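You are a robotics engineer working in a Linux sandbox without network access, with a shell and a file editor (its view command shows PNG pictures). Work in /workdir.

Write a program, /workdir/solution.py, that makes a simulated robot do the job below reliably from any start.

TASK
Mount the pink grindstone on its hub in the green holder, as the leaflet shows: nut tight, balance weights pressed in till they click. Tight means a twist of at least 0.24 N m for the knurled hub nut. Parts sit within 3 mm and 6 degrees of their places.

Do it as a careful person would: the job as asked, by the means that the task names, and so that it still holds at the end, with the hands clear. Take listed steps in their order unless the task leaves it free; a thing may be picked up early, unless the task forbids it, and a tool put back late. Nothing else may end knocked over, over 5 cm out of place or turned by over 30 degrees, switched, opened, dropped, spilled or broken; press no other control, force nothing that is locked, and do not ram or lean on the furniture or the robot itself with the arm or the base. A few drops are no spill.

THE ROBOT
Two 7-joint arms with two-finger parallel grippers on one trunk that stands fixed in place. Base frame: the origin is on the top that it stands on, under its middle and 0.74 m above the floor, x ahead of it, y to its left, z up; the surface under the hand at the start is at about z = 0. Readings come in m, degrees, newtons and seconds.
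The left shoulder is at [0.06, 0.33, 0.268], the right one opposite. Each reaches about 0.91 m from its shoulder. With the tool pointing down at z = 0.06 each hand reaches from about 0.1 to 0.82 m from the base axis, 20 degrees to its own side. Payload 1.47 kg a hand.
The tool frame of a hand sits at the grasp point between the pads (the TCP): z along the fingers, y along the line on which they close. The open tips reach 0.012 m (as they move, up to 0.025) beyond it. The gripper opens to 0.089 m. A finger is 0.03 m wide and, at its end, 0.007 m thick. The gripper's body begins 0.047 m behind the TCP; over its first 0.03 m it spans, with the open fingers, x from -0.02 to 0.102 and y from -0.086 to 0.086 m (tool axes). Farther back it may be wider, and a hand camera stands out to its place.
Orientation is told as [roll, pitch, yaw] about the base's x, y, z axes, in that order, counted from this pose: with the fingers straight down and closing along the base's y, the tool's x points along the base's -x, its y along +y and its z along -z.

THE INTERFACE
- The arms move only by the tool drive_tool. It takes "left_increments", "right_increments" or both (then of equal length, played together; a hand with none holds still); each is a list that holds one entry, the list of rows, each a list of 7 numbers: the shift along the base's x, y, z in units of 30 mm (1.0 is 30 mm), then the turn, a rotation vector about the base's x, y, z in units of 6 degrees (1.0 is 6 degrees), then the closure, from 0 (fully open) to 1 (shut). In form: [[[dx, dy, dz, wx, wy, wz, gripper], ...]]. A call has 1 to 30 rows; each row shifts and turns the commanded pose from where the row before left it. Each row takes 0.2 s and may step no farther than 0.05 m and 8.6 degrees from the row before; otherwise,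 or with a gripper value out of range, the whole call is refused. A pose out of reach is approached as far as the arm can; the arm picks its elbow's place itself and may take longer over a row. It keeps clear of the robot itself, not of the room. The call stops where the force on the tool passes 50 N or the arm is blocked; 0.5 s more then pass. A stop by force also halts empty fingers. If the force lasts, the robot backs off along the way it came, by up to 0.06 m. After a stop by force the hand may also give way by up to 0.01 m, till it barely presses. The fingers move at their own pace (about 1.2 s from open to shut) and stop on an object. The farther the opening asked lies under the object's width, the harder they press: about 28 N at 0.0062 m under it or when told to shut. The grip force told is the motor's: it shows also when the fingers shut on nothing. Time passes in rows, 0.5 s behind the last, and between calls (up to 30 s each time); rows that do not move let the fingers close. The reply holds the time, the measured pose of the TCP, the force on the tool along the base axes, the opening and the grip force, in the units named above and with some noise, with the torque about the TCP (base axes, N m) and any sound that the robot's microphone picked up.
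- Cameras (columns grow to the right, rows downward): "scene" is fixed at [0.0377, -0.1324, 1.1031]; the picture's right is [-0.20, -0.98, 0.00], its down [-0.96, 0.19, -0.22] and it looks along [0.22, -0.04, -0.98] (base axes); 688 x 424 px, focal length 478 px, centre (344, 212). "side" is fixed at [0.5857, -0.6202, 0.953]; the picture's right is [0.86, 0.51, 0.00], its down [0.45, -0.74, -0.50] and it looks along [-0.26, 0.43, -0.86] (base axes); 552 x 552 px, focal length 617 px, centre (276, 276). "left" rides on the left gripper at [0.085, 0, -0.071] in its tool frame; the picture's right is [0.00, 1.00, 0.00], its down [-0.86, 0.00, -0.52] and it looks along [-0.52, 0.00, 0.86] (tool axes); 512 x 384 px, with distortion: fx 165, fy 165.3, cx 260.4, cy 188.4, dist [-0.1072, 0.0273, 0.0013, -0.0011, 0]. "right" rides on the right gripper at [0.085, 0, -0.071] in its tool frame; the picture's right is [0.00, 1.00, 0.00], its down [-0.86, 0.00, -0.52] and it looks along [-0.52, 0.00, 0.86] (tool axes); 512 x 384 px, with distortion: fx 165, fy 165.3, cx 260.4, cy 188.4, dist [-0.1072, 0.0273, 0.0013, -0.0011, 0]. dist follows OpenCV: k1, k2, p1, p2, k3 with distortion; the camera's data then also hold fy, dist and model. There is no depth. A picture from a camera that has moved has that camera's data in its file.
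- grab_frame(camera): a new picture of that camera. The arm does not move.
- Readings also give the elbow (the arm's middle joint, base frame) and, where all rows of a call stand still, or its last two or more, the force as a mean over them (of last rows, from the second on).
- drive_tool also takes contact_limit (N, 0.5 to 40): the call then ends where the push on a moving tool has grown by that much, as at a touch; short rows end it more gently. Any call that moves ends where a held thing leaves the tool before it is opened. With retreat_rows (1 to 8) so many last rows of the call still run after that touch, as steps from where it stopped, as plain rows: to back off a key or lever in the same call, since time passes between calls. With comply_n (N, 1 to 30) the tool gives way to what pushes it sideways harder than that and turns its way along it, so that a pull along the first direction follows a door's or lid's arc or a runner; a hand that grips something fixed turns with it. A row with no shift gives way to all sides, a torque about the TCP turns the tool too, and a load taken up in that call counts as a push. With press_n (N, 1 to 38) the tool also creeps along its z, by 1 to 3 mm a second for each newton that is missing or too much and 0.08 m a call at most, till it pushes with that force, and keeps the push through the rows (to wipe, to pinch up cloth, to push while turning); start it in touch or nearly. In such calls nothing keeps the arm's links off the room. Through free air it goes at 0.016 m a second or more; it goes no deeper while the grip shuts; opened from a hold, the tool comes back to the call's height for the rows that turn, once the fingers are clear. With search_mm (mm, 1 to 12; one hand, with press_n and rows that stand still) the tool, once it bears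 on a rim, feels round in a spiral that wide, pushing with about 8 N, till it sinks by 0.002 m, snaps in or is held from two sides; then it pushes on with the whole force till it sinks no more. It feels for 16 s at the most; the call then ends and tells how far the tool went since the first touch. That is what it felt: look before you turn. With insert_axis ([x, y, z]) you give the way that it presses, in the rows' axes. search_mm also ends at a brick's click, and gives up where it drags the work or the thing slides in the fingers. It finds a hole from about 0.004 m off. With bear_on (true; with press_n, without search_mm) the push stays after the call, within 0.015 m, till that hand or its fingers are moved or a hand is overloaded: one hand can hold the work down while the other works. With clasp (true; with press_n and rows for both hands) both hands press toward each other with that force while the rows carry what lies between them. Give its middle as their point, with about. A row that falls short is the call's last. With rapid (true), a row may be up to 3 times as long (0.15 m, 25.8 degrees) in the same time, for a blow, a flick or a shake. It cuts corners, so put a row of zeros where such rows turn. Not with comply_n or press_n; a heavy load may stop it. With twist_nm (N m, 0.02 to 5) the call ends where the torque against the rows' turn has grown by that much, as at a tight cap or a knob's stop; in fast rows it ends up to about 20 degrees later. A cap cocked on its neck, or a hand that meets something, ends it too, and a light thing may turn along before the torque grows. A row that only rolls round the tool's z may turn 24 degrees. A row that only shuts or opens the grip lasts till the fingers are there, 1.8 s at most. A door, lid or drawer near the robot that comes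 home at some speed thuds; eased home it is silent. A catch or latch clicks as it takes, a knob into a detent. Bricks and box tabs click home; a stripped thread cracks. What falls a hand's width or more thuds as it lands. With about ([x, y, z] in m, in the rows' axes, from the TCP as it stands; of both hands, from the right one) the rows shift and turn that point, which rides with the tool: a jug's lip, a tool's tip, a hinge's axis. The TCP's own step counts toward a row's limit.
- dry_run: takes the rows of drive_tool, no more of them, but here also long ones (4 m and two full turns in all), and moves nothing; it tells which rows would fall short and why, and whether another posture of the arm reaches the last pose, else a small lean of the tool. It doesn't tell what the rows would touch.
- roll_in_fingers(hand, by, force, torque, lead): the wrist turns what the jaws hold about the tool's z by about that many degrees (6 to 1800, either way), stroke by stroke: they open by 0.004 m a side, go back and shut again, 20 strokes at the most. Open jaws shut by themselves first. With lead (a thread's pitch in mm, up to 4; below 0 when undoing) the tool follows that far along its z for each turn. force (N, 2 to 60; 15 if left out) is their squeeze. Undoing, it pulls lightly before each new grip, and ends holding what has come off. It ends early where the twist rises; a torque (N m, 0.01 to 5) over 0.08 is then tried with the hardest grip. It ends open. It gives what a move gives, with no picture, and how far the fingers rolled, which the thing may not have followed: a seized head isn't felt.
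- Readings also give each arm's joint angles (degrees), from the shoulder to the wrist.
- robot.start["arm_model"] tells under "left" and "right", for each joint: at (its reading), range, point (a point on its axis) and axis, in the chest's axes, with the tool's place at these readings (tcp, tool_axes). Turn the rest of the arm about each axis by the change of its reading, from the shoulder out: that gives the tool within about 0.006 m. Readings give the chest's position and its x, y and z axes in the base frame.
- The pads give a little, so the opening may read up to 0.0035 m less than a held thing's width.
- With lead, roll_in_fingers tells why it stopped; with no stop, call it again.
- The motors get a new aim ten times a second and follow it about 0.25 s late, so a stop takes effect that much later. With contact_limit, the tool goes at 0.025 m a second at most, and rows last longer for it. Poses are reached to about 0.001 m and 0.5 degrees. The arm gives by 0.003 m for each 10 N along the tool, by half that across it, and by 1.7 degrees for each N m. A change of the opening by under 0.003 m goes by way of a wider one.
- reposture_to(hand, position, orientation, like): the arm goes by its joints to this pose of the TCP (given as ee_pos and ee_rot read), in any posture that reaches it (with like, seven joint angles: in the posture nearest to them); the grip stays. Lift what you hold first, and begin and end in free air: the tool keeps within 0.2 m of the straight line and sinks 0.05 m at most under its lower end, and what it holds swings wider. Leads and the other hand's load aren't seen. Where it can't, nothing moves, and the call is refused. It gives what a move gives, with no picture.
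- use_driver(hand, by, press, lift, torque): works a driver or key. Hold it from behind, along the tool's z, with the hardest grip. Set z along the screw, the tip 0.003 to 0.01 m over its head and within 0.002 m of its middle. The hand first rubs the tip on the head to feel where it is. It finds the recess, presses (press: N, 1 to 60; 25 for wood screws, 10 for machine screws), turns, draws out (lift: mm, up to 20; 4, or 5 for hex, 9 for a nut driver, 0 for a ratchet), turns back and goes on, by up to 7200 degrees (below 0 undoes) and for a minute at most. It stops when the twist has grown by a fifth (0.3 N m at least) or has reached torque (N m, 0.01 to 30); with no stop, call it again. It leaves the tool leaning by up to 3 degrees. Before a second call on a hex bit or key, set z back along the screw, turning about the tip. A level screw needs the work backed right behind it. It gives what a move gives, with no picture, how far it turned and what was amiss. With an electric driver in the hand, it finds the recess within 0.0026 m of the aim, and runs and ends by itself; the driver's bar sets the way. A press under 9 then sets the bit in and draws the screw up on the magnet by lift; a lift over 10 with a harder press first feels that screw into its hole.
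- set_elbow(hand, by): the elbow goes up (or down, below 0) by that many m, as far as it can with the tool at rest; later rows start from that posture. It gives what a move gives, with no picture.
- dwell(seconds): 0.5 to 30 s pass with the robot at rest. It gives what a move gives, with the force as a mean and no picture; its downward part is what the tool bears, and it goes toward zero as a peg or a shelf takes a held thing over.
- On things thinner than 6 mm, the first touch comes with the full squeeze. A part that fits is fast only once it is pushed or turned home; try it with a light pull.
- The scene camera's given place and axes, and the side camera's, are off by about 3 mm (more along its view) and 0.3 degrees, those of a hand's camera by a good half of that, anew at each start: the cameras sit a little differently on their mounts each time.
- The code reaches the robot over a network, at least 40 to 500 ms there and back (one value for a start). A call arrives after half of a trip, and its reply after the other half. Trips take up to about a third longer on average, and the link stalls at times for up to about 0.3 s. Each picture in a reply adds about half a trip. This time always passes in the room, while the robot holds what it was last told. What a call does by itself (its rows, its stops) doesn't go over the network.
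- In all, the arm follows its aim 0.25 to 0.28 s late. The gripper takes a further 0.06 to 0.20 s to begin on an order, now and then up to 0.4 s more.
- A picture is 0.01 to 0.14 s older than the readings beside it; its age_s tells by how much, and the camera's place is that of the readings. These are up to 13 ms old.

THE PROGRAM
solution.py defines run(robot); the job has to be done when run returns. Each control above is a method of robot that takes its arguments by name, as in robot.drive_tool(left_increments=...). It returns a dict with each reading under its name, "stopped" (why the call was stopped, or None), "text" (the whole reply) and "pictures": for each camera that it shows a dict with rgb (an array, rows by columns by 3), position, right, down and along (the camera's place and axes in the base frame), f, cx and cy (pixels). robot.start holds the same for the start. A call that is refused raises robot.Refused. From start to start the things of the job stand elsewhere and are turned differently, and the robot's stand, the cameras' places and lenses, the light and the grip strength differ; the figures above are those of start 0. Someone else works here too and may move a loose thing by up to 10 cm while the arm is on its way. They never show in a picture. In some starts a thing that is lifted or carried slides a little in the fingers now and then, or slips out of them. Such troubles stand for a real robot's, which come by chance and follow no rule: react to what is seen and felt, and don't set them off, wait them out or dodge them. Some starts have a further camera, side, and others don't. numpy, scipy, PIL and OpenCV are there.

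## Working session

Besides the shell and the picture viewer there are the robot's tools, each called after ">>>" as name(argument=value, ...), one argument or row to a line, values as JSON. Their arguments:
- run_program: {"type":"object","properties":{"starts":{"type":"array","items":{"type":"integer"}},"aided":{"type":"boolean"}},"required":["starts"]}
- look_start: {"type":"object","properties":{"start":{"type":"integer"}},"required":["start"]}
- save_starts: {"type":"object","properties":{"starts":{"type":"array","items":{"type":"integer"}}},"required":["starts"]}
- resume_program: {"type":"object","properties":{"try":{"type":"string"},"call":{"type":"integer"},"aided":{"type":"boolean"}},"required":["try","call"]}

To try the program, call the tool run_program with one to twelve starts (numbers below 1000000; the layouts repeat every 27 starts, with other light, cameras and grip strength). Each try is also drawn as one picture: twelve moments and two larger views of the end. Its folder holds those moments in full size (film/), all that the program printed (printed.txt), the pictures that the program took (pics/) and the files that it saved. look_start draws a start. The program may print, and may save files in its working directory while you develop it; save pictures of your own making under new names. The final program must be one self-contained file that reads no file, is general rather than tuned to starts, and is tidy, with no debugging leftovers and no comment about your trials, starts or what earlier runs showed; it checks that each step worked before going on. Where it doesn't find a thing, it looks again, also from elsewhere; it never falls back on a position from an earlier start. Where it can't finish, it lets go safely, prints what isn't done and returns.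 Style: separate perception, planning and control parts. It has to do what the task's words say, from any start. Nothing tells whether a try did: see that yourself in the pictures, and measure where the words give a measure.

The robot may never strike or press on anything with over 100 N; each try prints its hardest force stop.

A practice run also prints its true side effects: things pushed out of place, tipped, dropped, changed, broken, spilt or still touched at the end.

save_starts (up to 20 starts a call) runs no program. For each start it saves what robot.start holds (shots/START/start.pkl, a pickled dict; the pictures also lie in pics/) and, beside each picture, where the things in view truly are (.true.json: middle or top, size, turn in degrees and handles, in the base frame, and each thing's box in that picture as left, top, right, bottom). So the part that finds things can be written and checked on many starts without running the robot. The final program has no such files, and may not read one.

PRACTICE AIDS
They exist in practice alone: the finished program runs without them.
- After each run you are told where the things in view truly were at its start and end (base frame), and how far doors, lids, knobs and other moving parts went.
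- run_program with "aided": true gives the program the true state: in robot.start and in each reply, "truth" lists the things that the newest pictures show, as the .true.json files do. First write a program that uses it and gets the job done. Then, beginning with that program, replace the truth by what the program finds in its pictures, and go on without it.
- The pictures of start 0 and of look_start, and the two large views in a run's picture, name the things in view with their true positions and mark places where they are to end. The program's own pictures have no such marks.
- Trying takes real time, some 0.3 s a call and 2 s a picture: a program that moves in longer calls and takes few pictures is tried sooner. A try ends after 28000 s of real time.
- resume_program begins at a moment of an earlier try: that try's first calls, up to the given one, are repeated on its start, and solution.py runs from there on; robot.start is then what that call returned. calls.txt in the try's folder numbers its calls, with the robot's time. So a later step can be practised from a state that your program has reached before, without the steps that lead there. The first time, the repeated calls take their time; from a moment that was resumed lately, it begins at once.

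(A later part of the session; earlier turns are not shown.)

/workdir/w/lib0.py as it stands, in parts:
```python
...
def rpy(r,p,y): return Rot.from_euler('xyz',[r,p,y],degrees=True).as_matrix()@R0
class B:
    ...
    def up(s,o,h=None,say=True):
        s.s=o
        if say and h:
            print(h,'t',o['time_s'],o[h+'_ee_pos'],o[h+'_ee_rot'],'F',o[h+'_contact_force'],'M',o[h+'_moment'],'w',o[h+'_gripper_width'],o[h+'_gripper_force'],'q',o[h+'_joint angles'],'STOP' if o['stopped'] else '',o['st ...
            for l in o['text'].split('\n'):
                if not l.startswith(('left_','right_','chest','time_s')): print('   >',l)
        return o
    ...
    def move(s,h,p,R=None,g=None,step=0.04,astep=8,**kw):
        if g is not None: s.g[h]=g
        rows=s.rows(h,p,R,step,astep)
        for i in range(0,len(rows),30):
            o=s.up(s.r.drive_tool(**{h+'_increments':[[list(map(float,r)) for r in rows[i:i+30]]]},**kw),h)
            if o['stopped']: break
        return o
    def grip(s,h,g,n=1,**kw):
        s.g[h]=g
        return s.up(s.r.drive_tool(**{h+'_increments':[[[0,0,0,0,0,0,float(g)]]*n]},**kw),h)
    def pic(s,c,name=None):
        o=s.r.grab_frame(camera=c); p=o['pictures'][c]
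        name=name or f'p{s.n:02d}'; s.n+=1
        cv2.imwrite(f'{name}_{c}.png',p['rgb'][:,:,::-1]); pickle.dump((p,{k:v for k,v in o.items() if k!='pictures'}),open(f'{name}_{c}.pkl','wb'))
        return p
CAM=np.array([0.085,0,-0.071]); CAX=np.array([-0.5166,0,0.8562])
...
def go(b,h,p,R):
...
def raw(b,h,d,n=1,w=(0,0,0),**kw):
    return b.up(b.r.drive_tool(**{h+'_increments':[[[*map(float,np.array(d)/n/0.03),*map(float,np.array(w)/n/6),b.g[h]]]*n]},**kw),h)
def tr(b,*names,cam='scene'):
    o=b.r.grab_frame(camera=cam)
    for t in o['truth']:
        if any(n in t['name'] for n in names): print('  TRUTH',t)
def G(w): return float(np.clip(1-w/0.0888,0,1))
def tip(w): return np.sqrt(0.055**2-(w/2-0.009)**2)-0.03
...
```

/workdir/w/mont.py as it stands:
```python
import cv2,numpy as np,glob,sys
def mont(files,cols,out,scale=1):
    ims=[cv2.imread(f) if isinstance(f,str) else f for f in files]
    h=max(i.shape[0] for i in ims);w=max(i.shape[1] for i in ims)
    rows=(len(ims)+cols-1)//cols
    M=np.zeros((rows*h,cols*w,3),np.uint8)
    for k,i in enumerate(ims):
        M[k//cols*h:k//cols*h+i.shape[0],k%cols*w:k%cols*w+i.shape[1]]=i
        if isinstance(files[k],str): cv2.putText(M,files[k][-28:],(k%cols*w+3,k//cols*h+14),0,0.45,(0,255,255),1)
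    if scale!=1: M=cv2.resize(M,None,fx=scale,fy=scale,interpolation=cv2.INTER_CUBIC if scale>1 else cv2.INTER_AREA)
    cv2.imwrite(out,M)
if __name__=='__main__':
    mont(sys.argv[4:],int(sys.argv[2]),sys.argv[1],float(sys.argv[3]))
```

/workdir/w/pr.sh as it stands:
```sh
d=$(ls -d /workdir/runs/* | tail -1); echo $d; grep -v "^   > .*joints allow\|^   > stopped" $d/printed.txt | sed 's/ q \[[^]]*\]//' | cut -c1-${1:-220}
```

```bash
cd /workdir; tail -1 runs/007_start10/calls.txt; python3 w/mont.py w/a.png 3 1.2 runs/007_start10/w{pre_left,over_left,over_right,over2_left,grip_side,over_side}.png
cat > w/e6.py <<'E'
def run(robot):
    b=B(robot); h='left'; H=np.array([0.3307,-0.075,0]); Z=np.array([0,0,1.])
    go(b,'right',[0.3,-0.5,0.25],rpy(0,0,150))
    R=rpy(0,0,90-14)
    b.grip(h,G(0.075))
    go(b,h,[0.433,0.235,0.1],R)
    b.move(h,[0.433,0.235,0.018+tip(0.058)],R,step=0.01,contact_limit=5)
    b.grip(h,G(0.055)); raw(b,h,[0,0,0.01],3);raw(b,h,[0,0,0.11],3)
    go(b,h,H+Z*0.135,R)
    raw(b,h,[0,0,-0.05],20,contact_limit=4);tr(b,'card','hub',cam=h)
    b.grip(h,G(0.075)); raw(b,h,[0,0,0.07],3); tr(b,'hub','card',cam=h); b.pic(h,'blotin')
    R=rpy(0,0,120)
    go(b,h,[0.279,0.067,0.1],R)
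    b.move(h,[0.279,0.067,0.003+tip(0.058)],R,step=0.01,contact_limit=5)
    b.grip(h,1); raw(b,h,[0,0,0.12],4);raw(b,h,[0,0,0],4); b.pic(h,'flheld')
    R=rpy(0,0,120+33)
    go(b,h,H+Z*0.135,R)
    raw(b,h,[0,0,-0.05],20,contact_limit=6);tr(b,'flange','hub',cam=h)
    raw(b,h,[0,0,0],5,press_n=10,search_mm=3);tr(b,'flange','hub',cam=h)
    b.grip(h,G(0.075)); raw(b,h,[0,0,0.07],3); tr(b,'hub','flange',cam=h); b.pic(h,'flin')
    go(b,h,[0.3,0.3,0.25],rpy(0,0,180))
    h='right';R=rpy(0,0,180)
    b.grip(h,G(0.05))
    go(b,h,[0.13,-0.104,0.12],R)
    print(robot.dry_run(right_increments=[[[0,0,-0.01/0.03,0,0,0,0.]]*9])['text'])
    b.move(h,[0.13,-0.104,0.005+tip(0.03)],R,step=0.01,contact_limit=5)
    b.grip(h,1); raw(b,h,[0,0,0.12],4);raw(b,h,[0,0,0],4); b.pic(h,'nutheld')
    R=rpy(0,0,220)
    go(b,h,H+Z*0.145,R);b.pic(h,'nutover'); tr(b,'hub',cam=h)
    raw(b,h,[0,0,-0.04],20,contact_limit=5);tr(b,'hub',cam=h)
    raw(b,h,[0,0,0],5,press_n=8,comply_n=2);tr(b,'hub',cam=h)
    for i in range(3):
        o=b.up(robot.roll_in_fingers(hand=h,by=1800,force=20,torque=0.35,lead=1.5),h);tr(b,'hub','flange',cam=h)
        if o['stopped']: break
    b.pic(h,'nutdone')
E
cat w/lib0.py w/e6.py > solution.py
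```

```text
80 133.6 s grab_frame
```

>>> resume_program(
  try="007_start10",
  call=80,
  aided=true,
)

```text
start 10: the program ran to its end; ended at 390 s after 52 calls; force stops 0; side effects: none; picture: runs/008_start10/film.png
truly, at the start (base frame, m): wheel hub middle [0.203, 0.226, 0.035], turned -147.0 degrees; blue card blotter middle [0.433, 0.235, 0.021], turned -104.0 degrees; pink grindstone middle [0.369, -0.309, 0.038], turned -99.0 degrees; blue card blotter middle [0.41, 0.142, 0.021], turned -104.0 degrees; outer flange middle [0.279, 0.067, 0.006], turned -123.0 degrees; knurled hub nut middle [0.13, -0.104, 0.01], turned -11.0 degrees; brass balance weight middle [0.21, -0.262, 0.012], turned 159.0 degrees; brass balance weight middle [0.32, -0.198, 0.012], turned -134.0 degrees; brass balance weight middle [0.179, -0.137, 0.012], turned -69.0 degrees; leaflet middle [0.634, -0.068, 0.133], turned -94.0 degrees; wheel rest middle [0.369, -0.309, 0.019], turned -99.0 degrees; blotter board middle [0.422, 0.189, 0.013], turned -104.0 degrees; weight block middle [0.255, -0.31, 0.007], turned -90.0 degrees
truly, at the end (base frame, m): wheel hub middle [0.33, -0.075, 0.066], turned -92.0 degrees; blue card blotter middle [0.33, -0.075, 0.073], turned -105.0 degrees; pink grindstone middle [0.33, -0.075, 0.065], turned -103.0 degrees; blue card blotter middle [0.33, -0.075, 0.056], turned -105.0 degrees; outer flange middle [0.33, -0.075, 0.08], turned -94.0 degrees; knurled hub nut middle [0.33, -0.075, 0.095], turned 9.0 degrees; brass balance weight middle [0.21, -0.262, 0.012], turned 159.0 degrees; brass balance weight middle [0.316, -0.178, 0.006], turned -169.0 degrees; brass balance weight middle [0.179, -0.137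, 0.012], turned -69.0 degrees; wheel rest middle [0.369, -0.309, 0.019], turned -99.0 degrees; weight block middle [0.255, -0.31, 0.007], turned -90.0 degrees; blotter board middle [0.422, 0.189, 0.013], turned -104.0 degrees; leaflet middle [0.634, -0.068, 0.133], turned -94.0 degrees
.9, -0.5, 146.0, -0.1, 43.6, 3.3]  
   > right joints allow a turn about the tool's z of: [170.0, -180.0]
  TRUTH {'name': 'wheel hub', 'centre': [0.33, -0.075, 0.066], 'size': [0.058, 0.058, 0.069], 'yaw': -90.0, 'tilt': 0, 'foot_top_z': [0.032, 0.101]}
  TRUTH {'name': 'knurled hub nut', 'centre': [0.33, -0.075, 0.106], 'size': [0.03, 0.03, 0.019], 'yaw': 27.0, 'tilt': 0, 'foot_top_z': [0.096, 0.115]}
right t 290.6 [0.3306, -0.0748, 0.1214] [0.2, 0.3, 69.7] F [0.6, -0.3, -0.3] M [-0.01, 0.0, 0.02] w 0.0444 0.1 q [13.0, -10.2, 30.4, 145.6, 7.5, 43.8, 147.8]  
   > fingers rolled: 1050.0
   > strokes: 7
  TRUTH {'name': 'wheel hub', 'centre': [0.33, -0.075, 0.066], 'size': [0.058, 0.058, 0.069], 'yaw': -90.0, 'tilt': 0, 'foot_top_z': [0.032, 0.101]}
  TRUTH {'name': 'outer flange', 'centre': [0.331, -0.075, 0.08], 'size': [0.058, 0.058, 0.012], 'yaw': -93.0, 'tilt': 0, 'foot_top_z': [0.074, 0.086]}
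  TRUTH {'name': 'knurled hub nut', 'centre': [0.33, -0.075, 0.101], 'size': [0.03, 0.03, 0.019], 'yaw': 56.0, 'tilt': 0, 'foot_top_z': [0.091, 0.11]}
right t 352.2 [0.3305, -0.0751, 0.1162] [0.0, -0.8, 59.2] F [0.1, 0.2, -0.1] M [0.02, 0.02, 0.03] w 0.0444 0.0 q [8.6, -10.8, 34.9, 147.0, 9.7, 41.6, 156.7]  
   > fingers rolled: 910.0
   > strokes: 6
  TRUTH {'name': 'wheel hub', 'centre': [0.33, -0.075, 0.066], 'size': [0.058, 0.058, 0.069], 'yaw': -91.0, 'tilt': 0, 'foot_top_z': [0.032, 0.101]}
  TRUTH {'name': 'outer flange', 'centre': [0.331, -0.075, 0.08], 'size': [0.058, 0.058, 0.012], 'yaw': -93.0, 'tilt': 0, 'foot_top_z': [0.074, 0.086]}
  TRUTH {'name': 'knurled hub nut', 'centre': [0.33, -0.075, 0.096], 'size': [0.03, 0.03, 0.019], 'yaw': -136.0, 'tilt': 0, 'foot_top_z': [0.087, 0.106]}
right t 388.9 [0.3298, -0.0754, 0.1151] [-0.2, 0.4, -129.3] F [-0.3, -0.4, -0.4] M [-0.01, -0.01, 0.01] w 0.0448 0.0 q [25.1, -9.1, 18.2, 146.9, 4.7, 41.4, -11.1] STOP the twist at the wrist rose to the torque asked for
   > fingers rolled: 235.0
   > strokes: 4
   > stopped: the twist at the wrist rose to the torque asked for
  TRUTH {'name': 'wheel hub', 'centre': [0.33, -0.075, 0.066], 'size': [0.058, 0.058, 0.069], 'yaw': -92.0, 'tilt': 0, 'foot_top_z': [0.032, 0.101]}
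  TRUTH {'name': 'outer flange', 'centre': [0.33, -0.075, 0.08], 'size': [0.058, 0.058, 0.012], 'yaw': -94.0, 'tilt': 0, 'foot_top_z': [0.074, 0.086]}
  TRUTH {'name': 'knurled hub nut', 'centre': [0.33, -0.075, 0.095], 'size': [0.03, 0.03, 0.019], 'yaw': 9.0, 'tilt': 0, 'foot_top_z': [0.086, 0.105]}
```

```bash
cd /workdir; w/pr.sh 400 | sed "s/'size': [^]]*\], //"
```

```text
/workdir/runs/008_start10
go right [ 0.3  -0.5   0.25] [-35. -36.  -0. 145.  -0.  71.  -5.] 0
right t 137.0 [0.2998, -0.5, 0.2503] [0.0, 0.0, 150.1] F [-0.3, 0.3, -0.1] M [0.0, 0.0, 0.01] w 0.0887 0.0  
left t 138.4 [0.3315, 0.0255, 0.1205] [-0.1, 32.8, 89.9] F [0.0, 0.9, -0.3] M [0.02, 0.0, -0.01] w 0.0747 0.1  
go left [0.433 0.235 0.1  ] [ 14.  -4.   0. 145.  -0.  39. -90.] 0
left t 140.8 [0.4335, 0.2357, 0.1004] [0.3, 0.1, 76.2] F [-0.5, -0.5, -0.2] M [-0.03, 0.01, 0.0] w 0.0747 0.1  
left t 144.1 [0.4326, 0.2344, 0.0387] [-0.1, -0.1, 76.1] F [0.1, 0.5, 0.7] M [0.0, -0.01, 0.0] w 0.0747 0.1  
left t 145.9 [0.4326, 0.2345, 0.0387] [-0.1, -0.1, 75.6] F [0.4, 0.1, -0.4] M [0.01, 0.02, 0.02] w 0.0578 10.2  
left t 147.3 [0.4324, 0.2348, 0.0492] [-0.1, -0.1, 75.6] F [0.9, -0.2, -0.2] M [-0.02, 0.0, 0.02] w 0.0578 10.3  
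left t 148.7 [0.4312, 0.2341, 0.1591] [-0.2, -0.1, 75.6] F [0.9, -0.3, 0.3] M [0.0, -0.04, 0.01] w 0.0578 10.6  
go left [ 0.331 -0.075  0.135] [ 56.  10.   0. 121.  -0.  49. -48.] 0
left t 151.2 [0.3313, -0.0747, 0.1351] [0.2, 0.0, 76.1] F [0.1, -1.0, 0.3] M [0.03, 0.0, 0.01] w 0.0578 10.8  
left t 155.7 [0.3306, -0.0747, 0.0941] [0.1, 0.0, 76.1] F [-1.0, -1.1, 1.7] M [0.01, -0.02, 0.02] w 0.0578 10.0 STOP stopped in row 19 (left hand): the force on the tool changed by as much as was asked; the commanded pose now lies on the row's line, as far along as the tool got
  TRUTH {'name': 'wheel hub', 'centre': [0.331, -0.075, 0.066], 'yaw': -90.0, 'tilt': 0, 'foot_top_z': [0.032, 0.101]}
  TRUTH {'name': 'blue card blotter', 'centre': [0.331, -0.074, 0.076], 'yaw': -103.0, 'tilt': 1, 'foot_top_z': [0.075, 0.078]}
  TRUTH {'name': 'blue card blotter', 'centre': [0.331, -0.075, 0.056], 'yaw': -103.0, 'tilt': 0, 'foot_top_z': [0.055, 0.056]}
  TRUTH {'name': 'knurled hub nut', 'centre': [0.13, -0.104, 0.01], 'yaw': -11.0, 'tilt': 0, 'foot_top_z': [0.0, 0.019]}
left t 158.5 [0.3307, -0.0749, 0.0941] [0.1, 0.0, 76.1] F [-0.5, -0.5, 0.0] M [-0.01, -0.01, -0.01] w 0.075 0.1  
left t 159.8 [0.3305, -0.0744, 0.1637] [0.1, 0.1, 76.1] F [0.3, 0.6, 0.6] M [-0.05, 0.03, 0.04] w 0.075 0.2  
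  TRUTH {'name': 'wheel hub', 'centre': [0.331, -0.075, 0.066], 'yaw': -90.0, 'tilt': 0, 'foot_top_z': [0.032, 0.101]}
  TRUTH {'name': 'blue card blotter', 'centre': [0.331, -0.074, 0.073], 'yaw': -102.0, 'tilt': 0, 'foot_top_z': [0.073, 0.074]}
  TRUTH {'name': 'blue card blotter', 'centre': [0.331, -0.075, 0.056], 'yaw': -103.0, 'tilt': 0, 'foot_top_z': [0.055, 0.057]}
  TRUTH {'name': 'knurled hub nut', 'centre': [0.13, -0.104, 0.01], 'yaw': -11.0, 'tilt': 0, 'foot_top_z': [0.0, 0.019]}
go left [0.279 0.067 0.1  ] [ 50. -12.   0. 153.  -0.  39. -10.] 0
left t 162.5 [0.2789, 0.0675, 0.1003] [0.2, 0.0, 120.0] F [0.0, -0.5, -0.6] M [0.01, 0.01, 0.01] w 0.075 0.0  
left t 166.4 [0.279, 0.0661, 0.0242] [-0.3, 0.1, 119.9] F [0.1, -0.6, 0.6] M [0.0, 0.05, 0.05] w 0.075 0.1  
left t 168.5 [0.2787, 0.0664, 0.0238] [-0.3, 0.1, 119.9] F [0.3, 0.3, 0.8] M [0.03, -0.06, 0.0] w 0.0578 27.9  
left t 170.2 [0.2781, 0.067, 0.1437] [-0.2, 0.0, 119.9] F [0.3, -0.1, -1.3] M [0.01, -0.02, 0.01] w 0.0578 27.5  
left t 171.8 [0.2781, 0.067, 0.1441] [-0.3, 0.1, 119.9] F [-0.2, -0.1, -2.3] M [-0.02, 0.02, -0.02] w 0.0578 27.9  
go left [ 0.331 -0.075  0.135] [ 56.  10.   0. 121.  -0.  49.  29.] 0
left t 174.0 [0.3309, -0.0754, 0.1352] [0.0, 0.3, 152.8] F [0.5, -0.5, -2.1] M [-0.03, -0.02, 0.0] w 0.0578 27.8  
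left t 178.3 [0.3309, -0.075, 0.0978] [0.0, 0.0, 152.9] F [0.2, -0.2, -2.1] M [0.0, -0.02, 0.02] w 0.0578 27.3 STOP stopped in row 18 (left hand): the force on the tool changed by as much as was asked; the commanded pose now lies on the row's line, as far along as the tool got
  TRUTH {'name': 'wheel hub', 'centre': [0.331, -0.075, 0.066], 'yaw': -90.0, 'tilt': 0, 'foot_top_z': [0.032, 0.101]}
  TRUTH {'name': 'outer flange', 'centre': [0.331, -0.075, 0.08], 'yaw': -91.0, 'tilt': 0, 'foot_top_z': [0.074, 0.086]}
  TRUTH {'name': 'knurled hub nut', 'centre': [0.13, -0.104, 0.01], 'yaw': -11.0, 'tilt': 0, 'foot_top_z': [0.0, 0.019]}
left t 196.0 [0.3307, -0.0757, 0.0979] [-0.2, 0.2, 152.8] F [-5.2, 4.9, 7.9] M [0.11, 0.06, 0.07] w 0.0579 27.3  
   > the left tool went since the first touch: [-0.0002, -0.0004, 0.0001]
  TRUTH {'name': 'wheel hub', 'centre': [0.331, -0.075, 0.066], 'yaw': -90.0, 'tilt': 0, 'foot_top_z': [0.032, 0.101]}
  TRUTH {'name': 'outer flange', 'centre': [0.331, -0.075, 0.08], 'yaw': -92.0, 'tilt': 0, 'foot_top_z': [0.074, 0.086]}
  TRUTH {'name': 'knurled hub nut', 'centre': [0.13, -0.104, 0.01], 'yaw': -11.0, 'tilt': 0, 'foot_top_z': [0.0, 0.019]}
left t 198.2 [0.3307, -0.0756, 0.0978] [-0.2, 0.2, 152.7] F [0.8, 0.1, 0.1] M [0.02, -0.03, 0.02] w 0.0754 0.0  
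left t 199.6 [0.3321, -0.0757, 0.1641] [-0.2, 0.2, 152.2] F [-0.3, 0.4, -0.6] M [-0.05, -0.01, -0.01] w 0.0754 0.0  
  TRUTH {'name': 'wheel hub', 'centre': [0.331, -0.075, 0.066], 'yaw': -90.0, 'tilt': 0, 'foot_top_z': [0.032, 0.101]}
  TRUTH {'name': 'outer flange', 'centre': [0.331, -0.075, 0.08], 'yaw': -92.0, 'tilt': 0, 'foot_top_z': [0.074, 0.086]}
  TRUTH {'name': 'knurled hub nut', 'centre': [0.13, -0.104, 0.01], 'yaw': -11.0, 'tilt': 0, 'foot_top_z': [0.0, 0.019]}
go left [0.3  0.3  0.25] [  7. -49.   0. 152.   0.  77.   7.] 0
left t 203.3 [0.2998, 0.2998, 0.2501] [-0.1, 0.1, 179.9] F [-0.8, -0.3, -0.6] M [-0.03, -0.04, 0.01] w 0.0754 0.0  
right t 204.9 [0.2999, -0.4998, 0.2502] [-0.1, 0.0, 150.0] F [-0.5, 0.7, -0.3] M [0.0, 0.0, 0.03] w 0.0501 0.1  
go right [ 0.13  -0.104  0.12 ] [ 73. -41.   0. 170.   0.  51.  73.] 0
right t 208.0 [0.1295, -0.104, 0.1199] [0.0, 0.3, 179.9] F [0.0, 0.1, -0.2] M [-0.02, -0.01, -0.01] w 0.0501 0.0  
every row is in reach
right t 212.7 [0.1308, -0.1042, 0.03] [0.1, -0.3, 179.8] F [-0.6, -0.2, 0.3] M [0.04, 0.0, 0.01] w 0.0501 0.0  
right t 214.3 [0.1313, -0.1041, 0.0301] [0.0, -0.3, -179.8] F [0.1, -0.3, -0.2] M [0.01, 0.02, -0.05] w 0.0291 27.6  
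right t 216.0 [0.132, -0.1052, 0.1493] [0.1, -0.3, -179.8] F [0.0, 0.7, -1.0] M [-0.02, 0.03, -0.01] w 0.0291 28.0  
right t 217.6 [0.1321, -0.1052, 0.1499] [0.1, -0.3, -179.8] F [0.0, -0.3, -0.8] M [-0.02, -0.03, -0.02] w 0.0291 27.6  
go right [ 0.331 -0.075  0.145] [ 43. -12.  -0. 144.  -0.  48.   3.] 0
right t 220.3 [0.3314, -0.0753, 0.1453] [0.0, 0.2, -140.1] F [0.7, 1.2, -1.0] M [0.01, 0.01, 0.03] w 0.0291 27.7  
  TRUTH {'name': 'wheel hub', 'centre': [0.331, -0.075, 0.066], 'yaw': -90.0, 'tilt': 0, 'foot_top_z': [0.032, 0.101]}
  TRUTH {'name': 'knurled hub nut', 'centre': [0.33, -0.075, 0.125], 'yaw': 29.0, 'tilt': 0, 'foot_top_z': [0.115, 0.134]}
right t 224.2 [0.3309, -0.0747, 0.1265] [0.0, 0.2, -140.0] F [-0.3, -0.9, 1.3] M [0.02, 0.01, 0.0] w 0.0291 27.7 STOP stopped in row 11 (right hand): the force on the tool changed by as much as was asked; the commanded pose now lies on the row's line, as far along as the tool got
  TRUTH {'name': 'wheel hub', 'centre': [0.33, -0.075, 0.066], 'yaw': -90.0, 'tilt': 0, 'foot_top_z': [0.032, 0.101]}
  TRUTH {'name': 'knurled hub nut', 'centre': [0.33, -0.075, 0.106], 'yaw': 28.0, 'tilt': 0, 'foot_top_z': [0.096, 0.115]}
right t 226.4 [0.331, -0.0747, 0.1265] [-0.1, 0.4, -140.0] F [-1.8, -0.7, 7.4] M [-0.03, 0.07, 0.03] w 0.0291 28.0  
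  TRUTH {'name': 'wheel hub', 'centre': [0.33, -0.075, 0.066], 'yaw': -90.0, 'tilt': 0, 'foot_top_z': [0.032, 0.101]}
  TRUTH {'name': 'knurled hub nut', 'centre': [0.33, -0.075, 0.106], 'yaw': 27.0, 'tilt': 0, 'foot_top_z': [0.096, 0.115]}
right t 290.6 [0.3306, -0.0748, 0.1214] [0.2, 0.3, 69.7] F [0.6, -0.3, -0.3] M [-0.01, 0.0, 0.02] w 0.0444 0.1  
   > fingers rolled: 1050.0
   > strokes: 7
  TRUTH {'name': 'wheel hub', 'centre': [0.33, -0.075, 0.066], 'yaw': -90.0, 'tilt': 0, 'foot_top_z': [0.032, 0.101]}
  TRUTH {'name': 'outer flange', 'centre': [0.331, -0.075, 0.08], 'yaw': -93.0, 'tilt': 0, 'foot_top_z': [0.074, 0.086]}
  TRUTH {'name': 'knurled hub nut', 'centre': [0.33, -0.075, 0.101], 'yaw': 56.0, 'tilt': 0, 'foot_top_z': [0.091, 0.11]}
right t 352.2 [0.3305, -0.0751, 0.1162] [0.0, -0.8, 59.2] F [0.1, 0.2, -0.1] M [0.02, 0.02, 0.03] w 0.0444 0.0  
   > fingers rolled: 910.0
   > strokes: 6
  TRUTH {'name': 'wheel hub', 'centre': [0.33, -0.075, 0.066], 'yaw': -91.0, 'tilt': 0, 'foot_top_z': [0.032, 0.101]}
  TRUTH {'name': 'outer flange', 'centre': [0.331, -0.075, 0.08], 'yaw': -93.0, 'tilt': 0, 'foot_top_z': [0.074, 0.086]}
  TRUTH {'name': 'knurled hub nut', 'centre': [0.33, -0.075, 0.096], 'yaw': -136.0, 'tilt': 0, 'foot_top_z': [0.087, 0.106]}
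right t 388.9 [0.3298, -0.0754, 0.1151] [-0.2, 0.4, -129.3] F [-0.3, -0.4, -0.4] M [-0.01, -0.01, 0.01] w 0.0448 0.0 STOP the twist at the wrist rose to the torque asked for
   > fingers rolled: 235.0
   > strokes: 4
  TRUTH {'name': 'wheel hub', 'centre': [0.33, -0.075, 0.066], 'yaw': -92.0, 'tilt': 0, 'foot_top_z': [0.032, 0.101]}
  TRUTH {'name': 'outer flange', 'centre': [0.33, -0.075, 0.08], 'yaw': -94.0, 'tilt': 0, 'foot_top_z': [0.074, 0.086]}
  TRUTH {'name': 'knurled hub nut', 'centre': [0.33, -0.075, 0.095], 'yaw': 9.0, 'tilt': 0, 'foot_top_z': [0.086, 0.105]}
```

View /workdir/w/a.png

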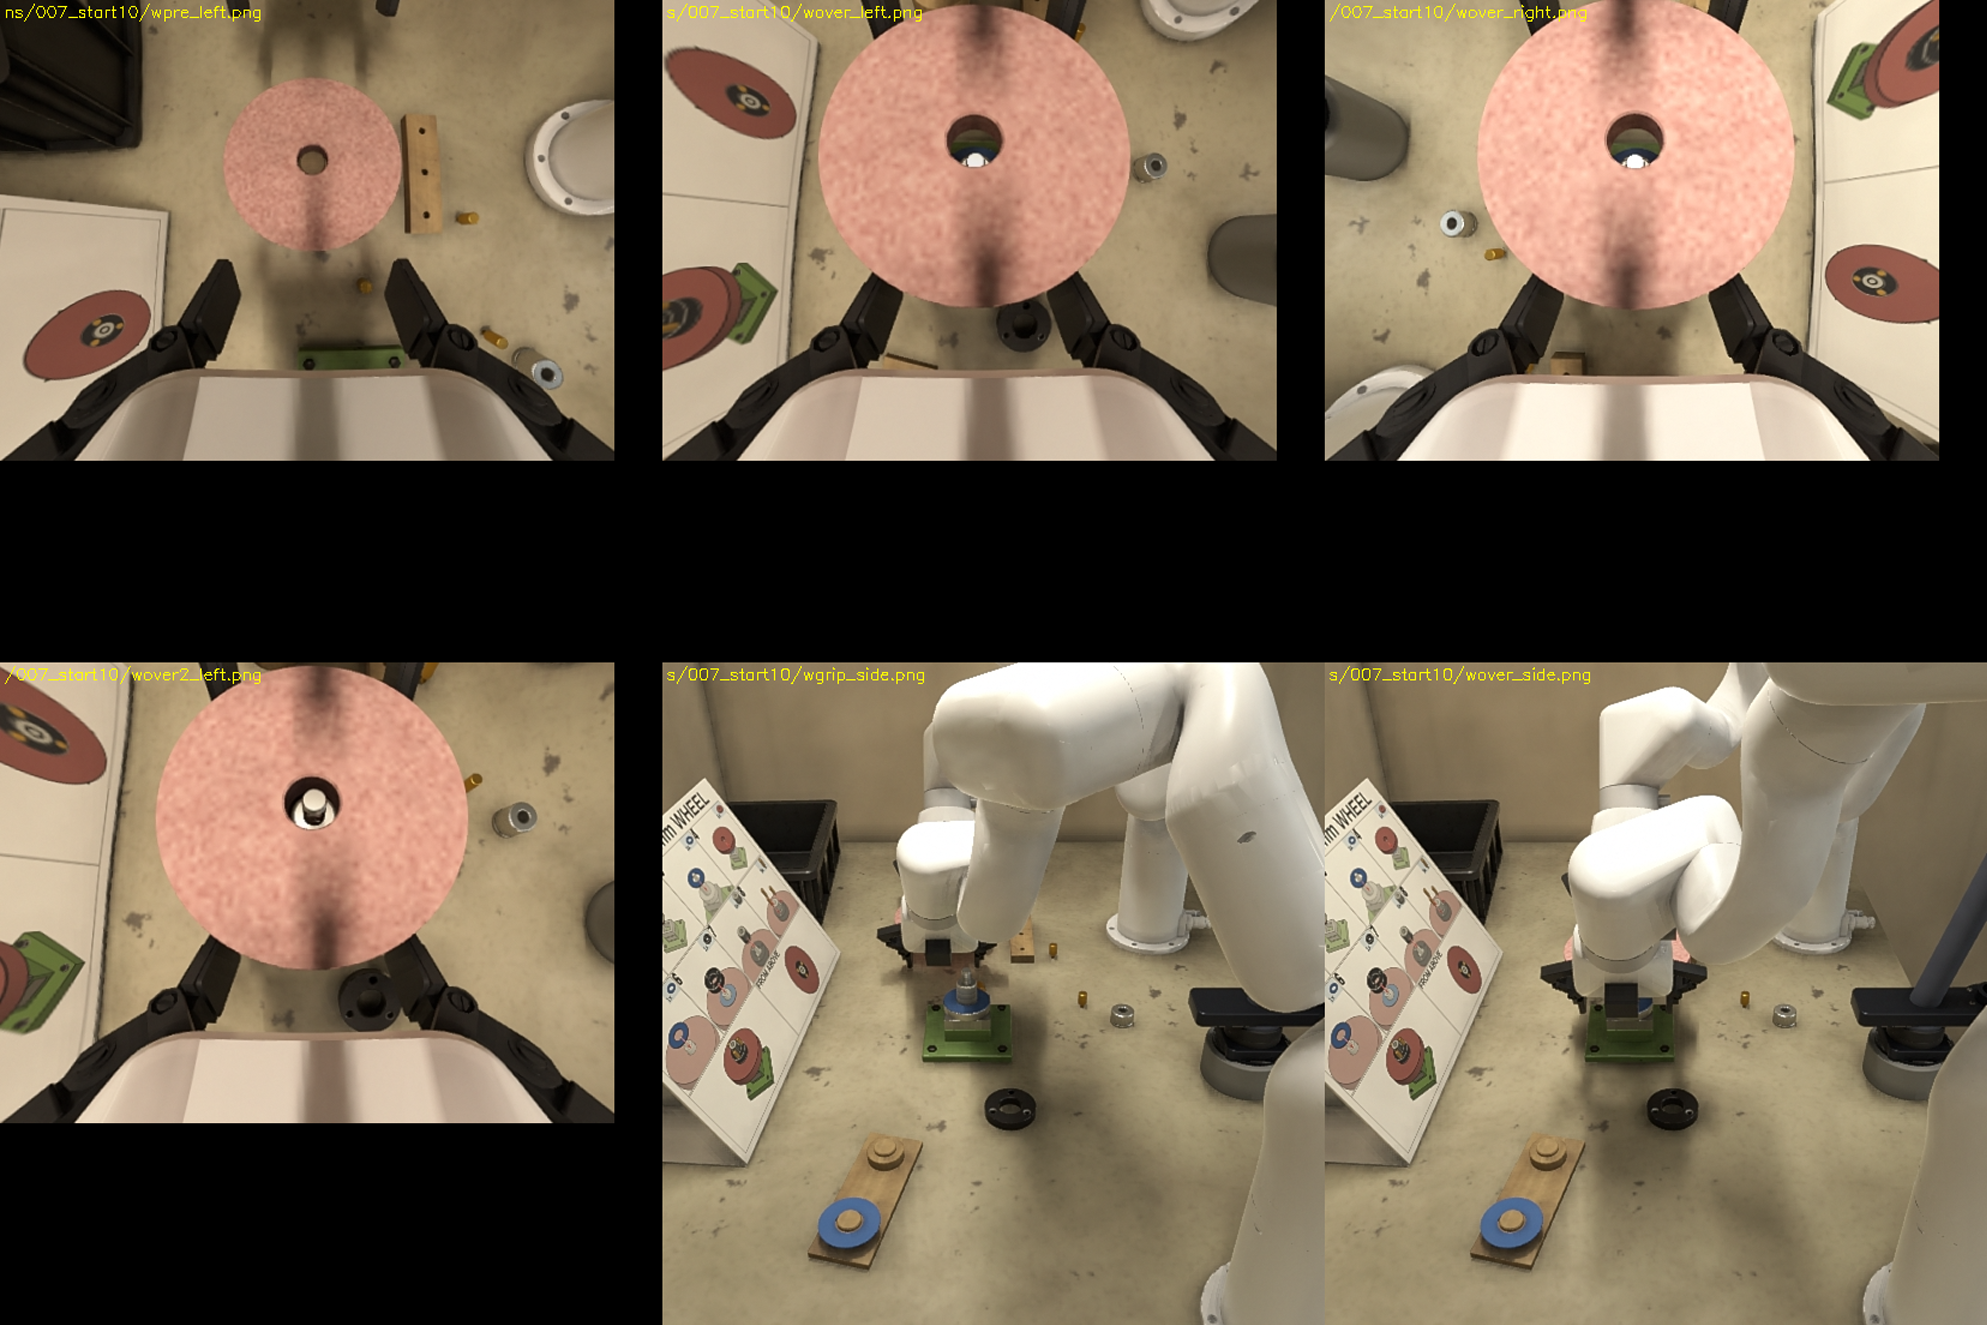

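```bash
cd /workdir; tail -1 runs/008_start10/calls.txt
cat > w/e7.py <<'E'
import time
def run(robot):
    b=B(robot); h='right'; H=np.array([0.3303,-0.075,0]); Z=np.array([0,0,1.]); b.g[h]=G(0.045); print(time.time())
    b.grip(h,1)
    raw(b,h,[0,0,0],8)
    for i in range(4):
        raw(b,h,[0,0,0],2,w=(0,0,-0.5));raw(b,h,[0,0,0],8); tr(b,'hub',cam=h)
    b.grip(h,G(0.045))
    raw(b,h,[0,0,0.04],3)
    b.grip(h,G(0.03))
    for yaw in (180,270):
        R=rpy(0,20,yaw); go(b,h,H+Z*0.23-R@CAM,R); raw(b,h,[0,0,-0.02],3);b.pic(h,f'top{yaw}')
    raw(b,h,[0,0,0.04],3)
    for k,(W,yaw,ang,side) in enumerate([((0.179,-0.137),230,56,-1),((0.21,-0.262),200,176,1)]):
        tilt=0 if k==0 else -20
        R=rpy(0,tilt,yaw); off=np.array([side*0.0105,0,0.025]); W=np.array([*W,0.009+0.009*k])
        p=W-R@off
        go(b,h,p+Z*0.11,R)
        b.move(h,p+Z*0.03,R); b.pic(h,f'wpre{k}')
        b.move(h,p,R,step=0.005)
        b.grip(h,G(0.016));b.grip(h,1); raw(b,h,[0,0,0.12],4);b.pic(h,f'wheld{k}'); tr(b,'brass',cam=h)
        hole=H+0.022*np.array([np.cos(np.radians(ang)),np.sin(np.radians(ang)),0])
        R=rpy(0,tilt,ang+180 if side<0 else ang)
        p=hole+Z*(0.086+W[2])-R@off
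        go(b,h,p+Z*0.03,R); raw(b,h,[0,0,-0.026],10,contact_limit=4); b.pic(h,f'wover{k}'); tr(b,'brass',cam=h)
        raw(b,h,[0,0,-0.012],12,contact_limit=4); tr(b,'brass',cam=h)
        raw(b,h,[0,0,0],6,press_n=8,comply_n=2)
        raw(b,h,[0,0,0],6,press_n=15,comply_n=2)
        raw(b,h,[0,0,0],6,press_n=25,comply_n=2); tr(b,'brass',cam=h)
        b.grip(h,G(0.02));raw(b,h,[0,0,0.05],4);b.pic(h,f'wdone{k}'); tr(b,'brass',cam=h);b.grip(h,G(0.03))
    print(time.time())
E
cat w/lib0.py w/e7.py > solution.py
```

```text
132 389.6 s grab_frame
```

>>> resume_program(
  try="008_start10",
  call=132,
  aided=true,
)

```text
start 10: the program ran to its end; ended at 492 s after 72 calls; force stops 0; side effects: none; picture: runs/009_start10/film.png
truly, at the start (base frame, m): wheel hub middle [0.203, 0.226, 0.035], turned -147.0 degrees; blue card blotter middle [0.433, 0.235, 0.021], turned -104.0 degrees; pink grindstone middle [0.369, -0.309, 0.038], turned -99.0 degrees; blue card blotter middle [0.41, 0.142, 0.021], turned -104.0 degrees; outer flange middle [0.279, 0.067, 0.006], turned -123.0 degrees; knurled hub nut middle [0.13, -0.104, 0.01], turned -11.0 degrees; brass balance weight middle [0.21, -0.262, 0.012], turned 159.0 degrees; brass balance weight middle [0.32, -0.198, 0.012], turned -134.0 degrees; brass balance weight middle [0.179, -0.137, 0.012], turned -69.0 degrees; leaflet middle [0.634, -0.068, 0.133], turned -94.0 degrees; wheel rest middle [0.369, -0.309, 0.019], turned -99.0 degrees; blotter board middle [0.422, 0.189, 0.013], turned -104.0 degrees; weight block middle [0.255, -0.31, 0.007], turned -90.0 degrees
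truly, at the end (base frame, m): wheel hub middle [0.33, -0.075, 0.066], turned -90.0 degrees; blue card blotter middle [0.33, -0.075, 0.073], turned -104.0 degrees; pink grindstone middle [0.33, -0.075, 0.065], turned -101.0 degrees; outer flange middle [0.33, -0.075, 0.08], turned -93.0 degrees; knurled hub nut middle [0.33, -0.075, 0.095], turned 10.0 degrees; brass balance weight middle [0.308, -0.074, 0.09], turned 135.0 degrees; brass balance weight middle [0.316, -0.178, 0.006], turned -169.0 degrees; brass balance weight middle [0.342, -0.057, 0.092], turned -61.0 degrees; weight block middle [0.255, -0.31, 0.007], turned -90.0 degrees; wheel rest middle [0.369, -0.309, 0.019], turned -99.0 degrees; blotter board middle [0.422, 0.189, 0.013], turned -104.0 degrees; leaflet middle [0.634, -0.068, 0.133], turned -94.0 degrees
e': [0.012, 0.012, 0.023], 'yaw': 135.0, 'tilt': 1, 'foot_top_z': [0.084, 0.108]}
  TRUTH {'name': 'brass balance weight', 'centre': [0.342, -0.057, 0.092], 'size': [0.012, 0.012, 0.023], 'yaw': -61.0, 'tilt': 0, 'foot_top_z': [0.08, 0.103]}
right t 481.9 [0.3072, -0.0737, 0.1235] [0.0, -19.5, 176.1] F [2.7, -2.4, 7.0] M [-0.13, -0.1, -0.02] w 0.0122 27.8 q [37.6, -1.9, 0.9, 136.4, 15.1, 60.9, 33.4]  
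   > right joints allow a turn about the tool's z of: [140.0, -200.0]
   > heard: snap
right t 483.9 [0.307, -0.0739, 0.1232] [-0.4, -19.1, 176.2] F [4.6, -1.7, 13.5] M [-0.06, -0.17, -0.01] w 0.0122 28.1 q [37.6, -2.3, 1.0, 137.0, 15.2, 60.2, 33.2]  
   > right joints allow a turn about the tool's z of: [140.0, -200.0]
right t 485.9 [0.3036, -0.074, 0.1146] [-0.4, -18.9, 176.1] F [4.9, -2.4, 19.3] M [-0.19, -0.17, -0.03] w 0.0122 27.7 q [37.8, -1.9, 1.3, 138.2, 15.4, 58.4, 33.3]  
   > right joints allow a turn about the tool's z of: [140.0, -200.0]
  TRUTH {'name': 'brass balance weight', 'centre': [0.308, -0.074, 0.091], 'size': [0.012, 0.012, 0.023], 'yaw': 135.0, 'tilt': 0, 'foot_top_z': [0.079, 0.102]}
  TRUTH {'name': 'brass balance weight', 'centre': [0.342, -0.057, 0.092], 'size': [0.012, 0.012, 0.023], 'yaw': -61.0, 'tilt': 0, 'foot_top_z': [0.08, 0.103]}
right t 487.9 [0.3034, -0.0736, 0.1149] [-0.4, -18.9, 176.2] F [0.0, -0.4, -0.2] M [0.02, 0.01, 0.03] w 0.0198 0.0 q [37.7, -1.9, 1.4, 138.2, 15.4, 58.4, 33.3]  
   > right joints allow a turn about the tool's z of: [140.0, -200.0]
   > heard: pop
right t 489.5 [0.2956, -0.0772, 0.1527] [-0.1, -19.8, 176.0] F [-0.2, -0.4, 0.2] M [-0.01, -0.01, -0.03] w 0.0198 0.1 q [37.3, -6.8, 1.5, 136.5, 14.9, 65.8, 34.8]  
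   > right joints allow a turn about the tool's z of: [140.0, -210.0]
  TRUTH {'name': 'brass balance weight', 'centre': [0.308, -0.074, 0.09], 'size': [0.012, 0.012, 0.023], 'yaw': 135.0, 'tilt': 0, 'foot_top_z': [0.079, 0.102]}
  TRUTH {'name': 'brass balance weight', 'centre': [0.316, -0.178, 0.006], 'size': [0.012, 0.012, 0.023], 'yaw': -169.0, 'tilt': 90, 'foot_top_z': [-0.002, 0.014]}
  TRUTH {'name': 'brass balance weight', 'centre': [0.342, -0.057, 0.092], 'size': [0.012, 0.012, 0.023], 'yaw': -61.0, 'tilt': 0, 'foot_top_z': [0.08, 0.103]}
right t 491.5 [0.2957, -0.0772, 0.1534] [-0.1, -19.9, 176.0] F [-0.6, 0.2, 0.3] M [0.0, 0.02, -0.04] w 0.0294 0.2 q [37.3, -6.8, 1.5, 136.4, 14.9, 66.0, 34.8]  
   > right joints allow a turn about the tool's z of: [140.0, -210.0]
1797948064.4567761
```

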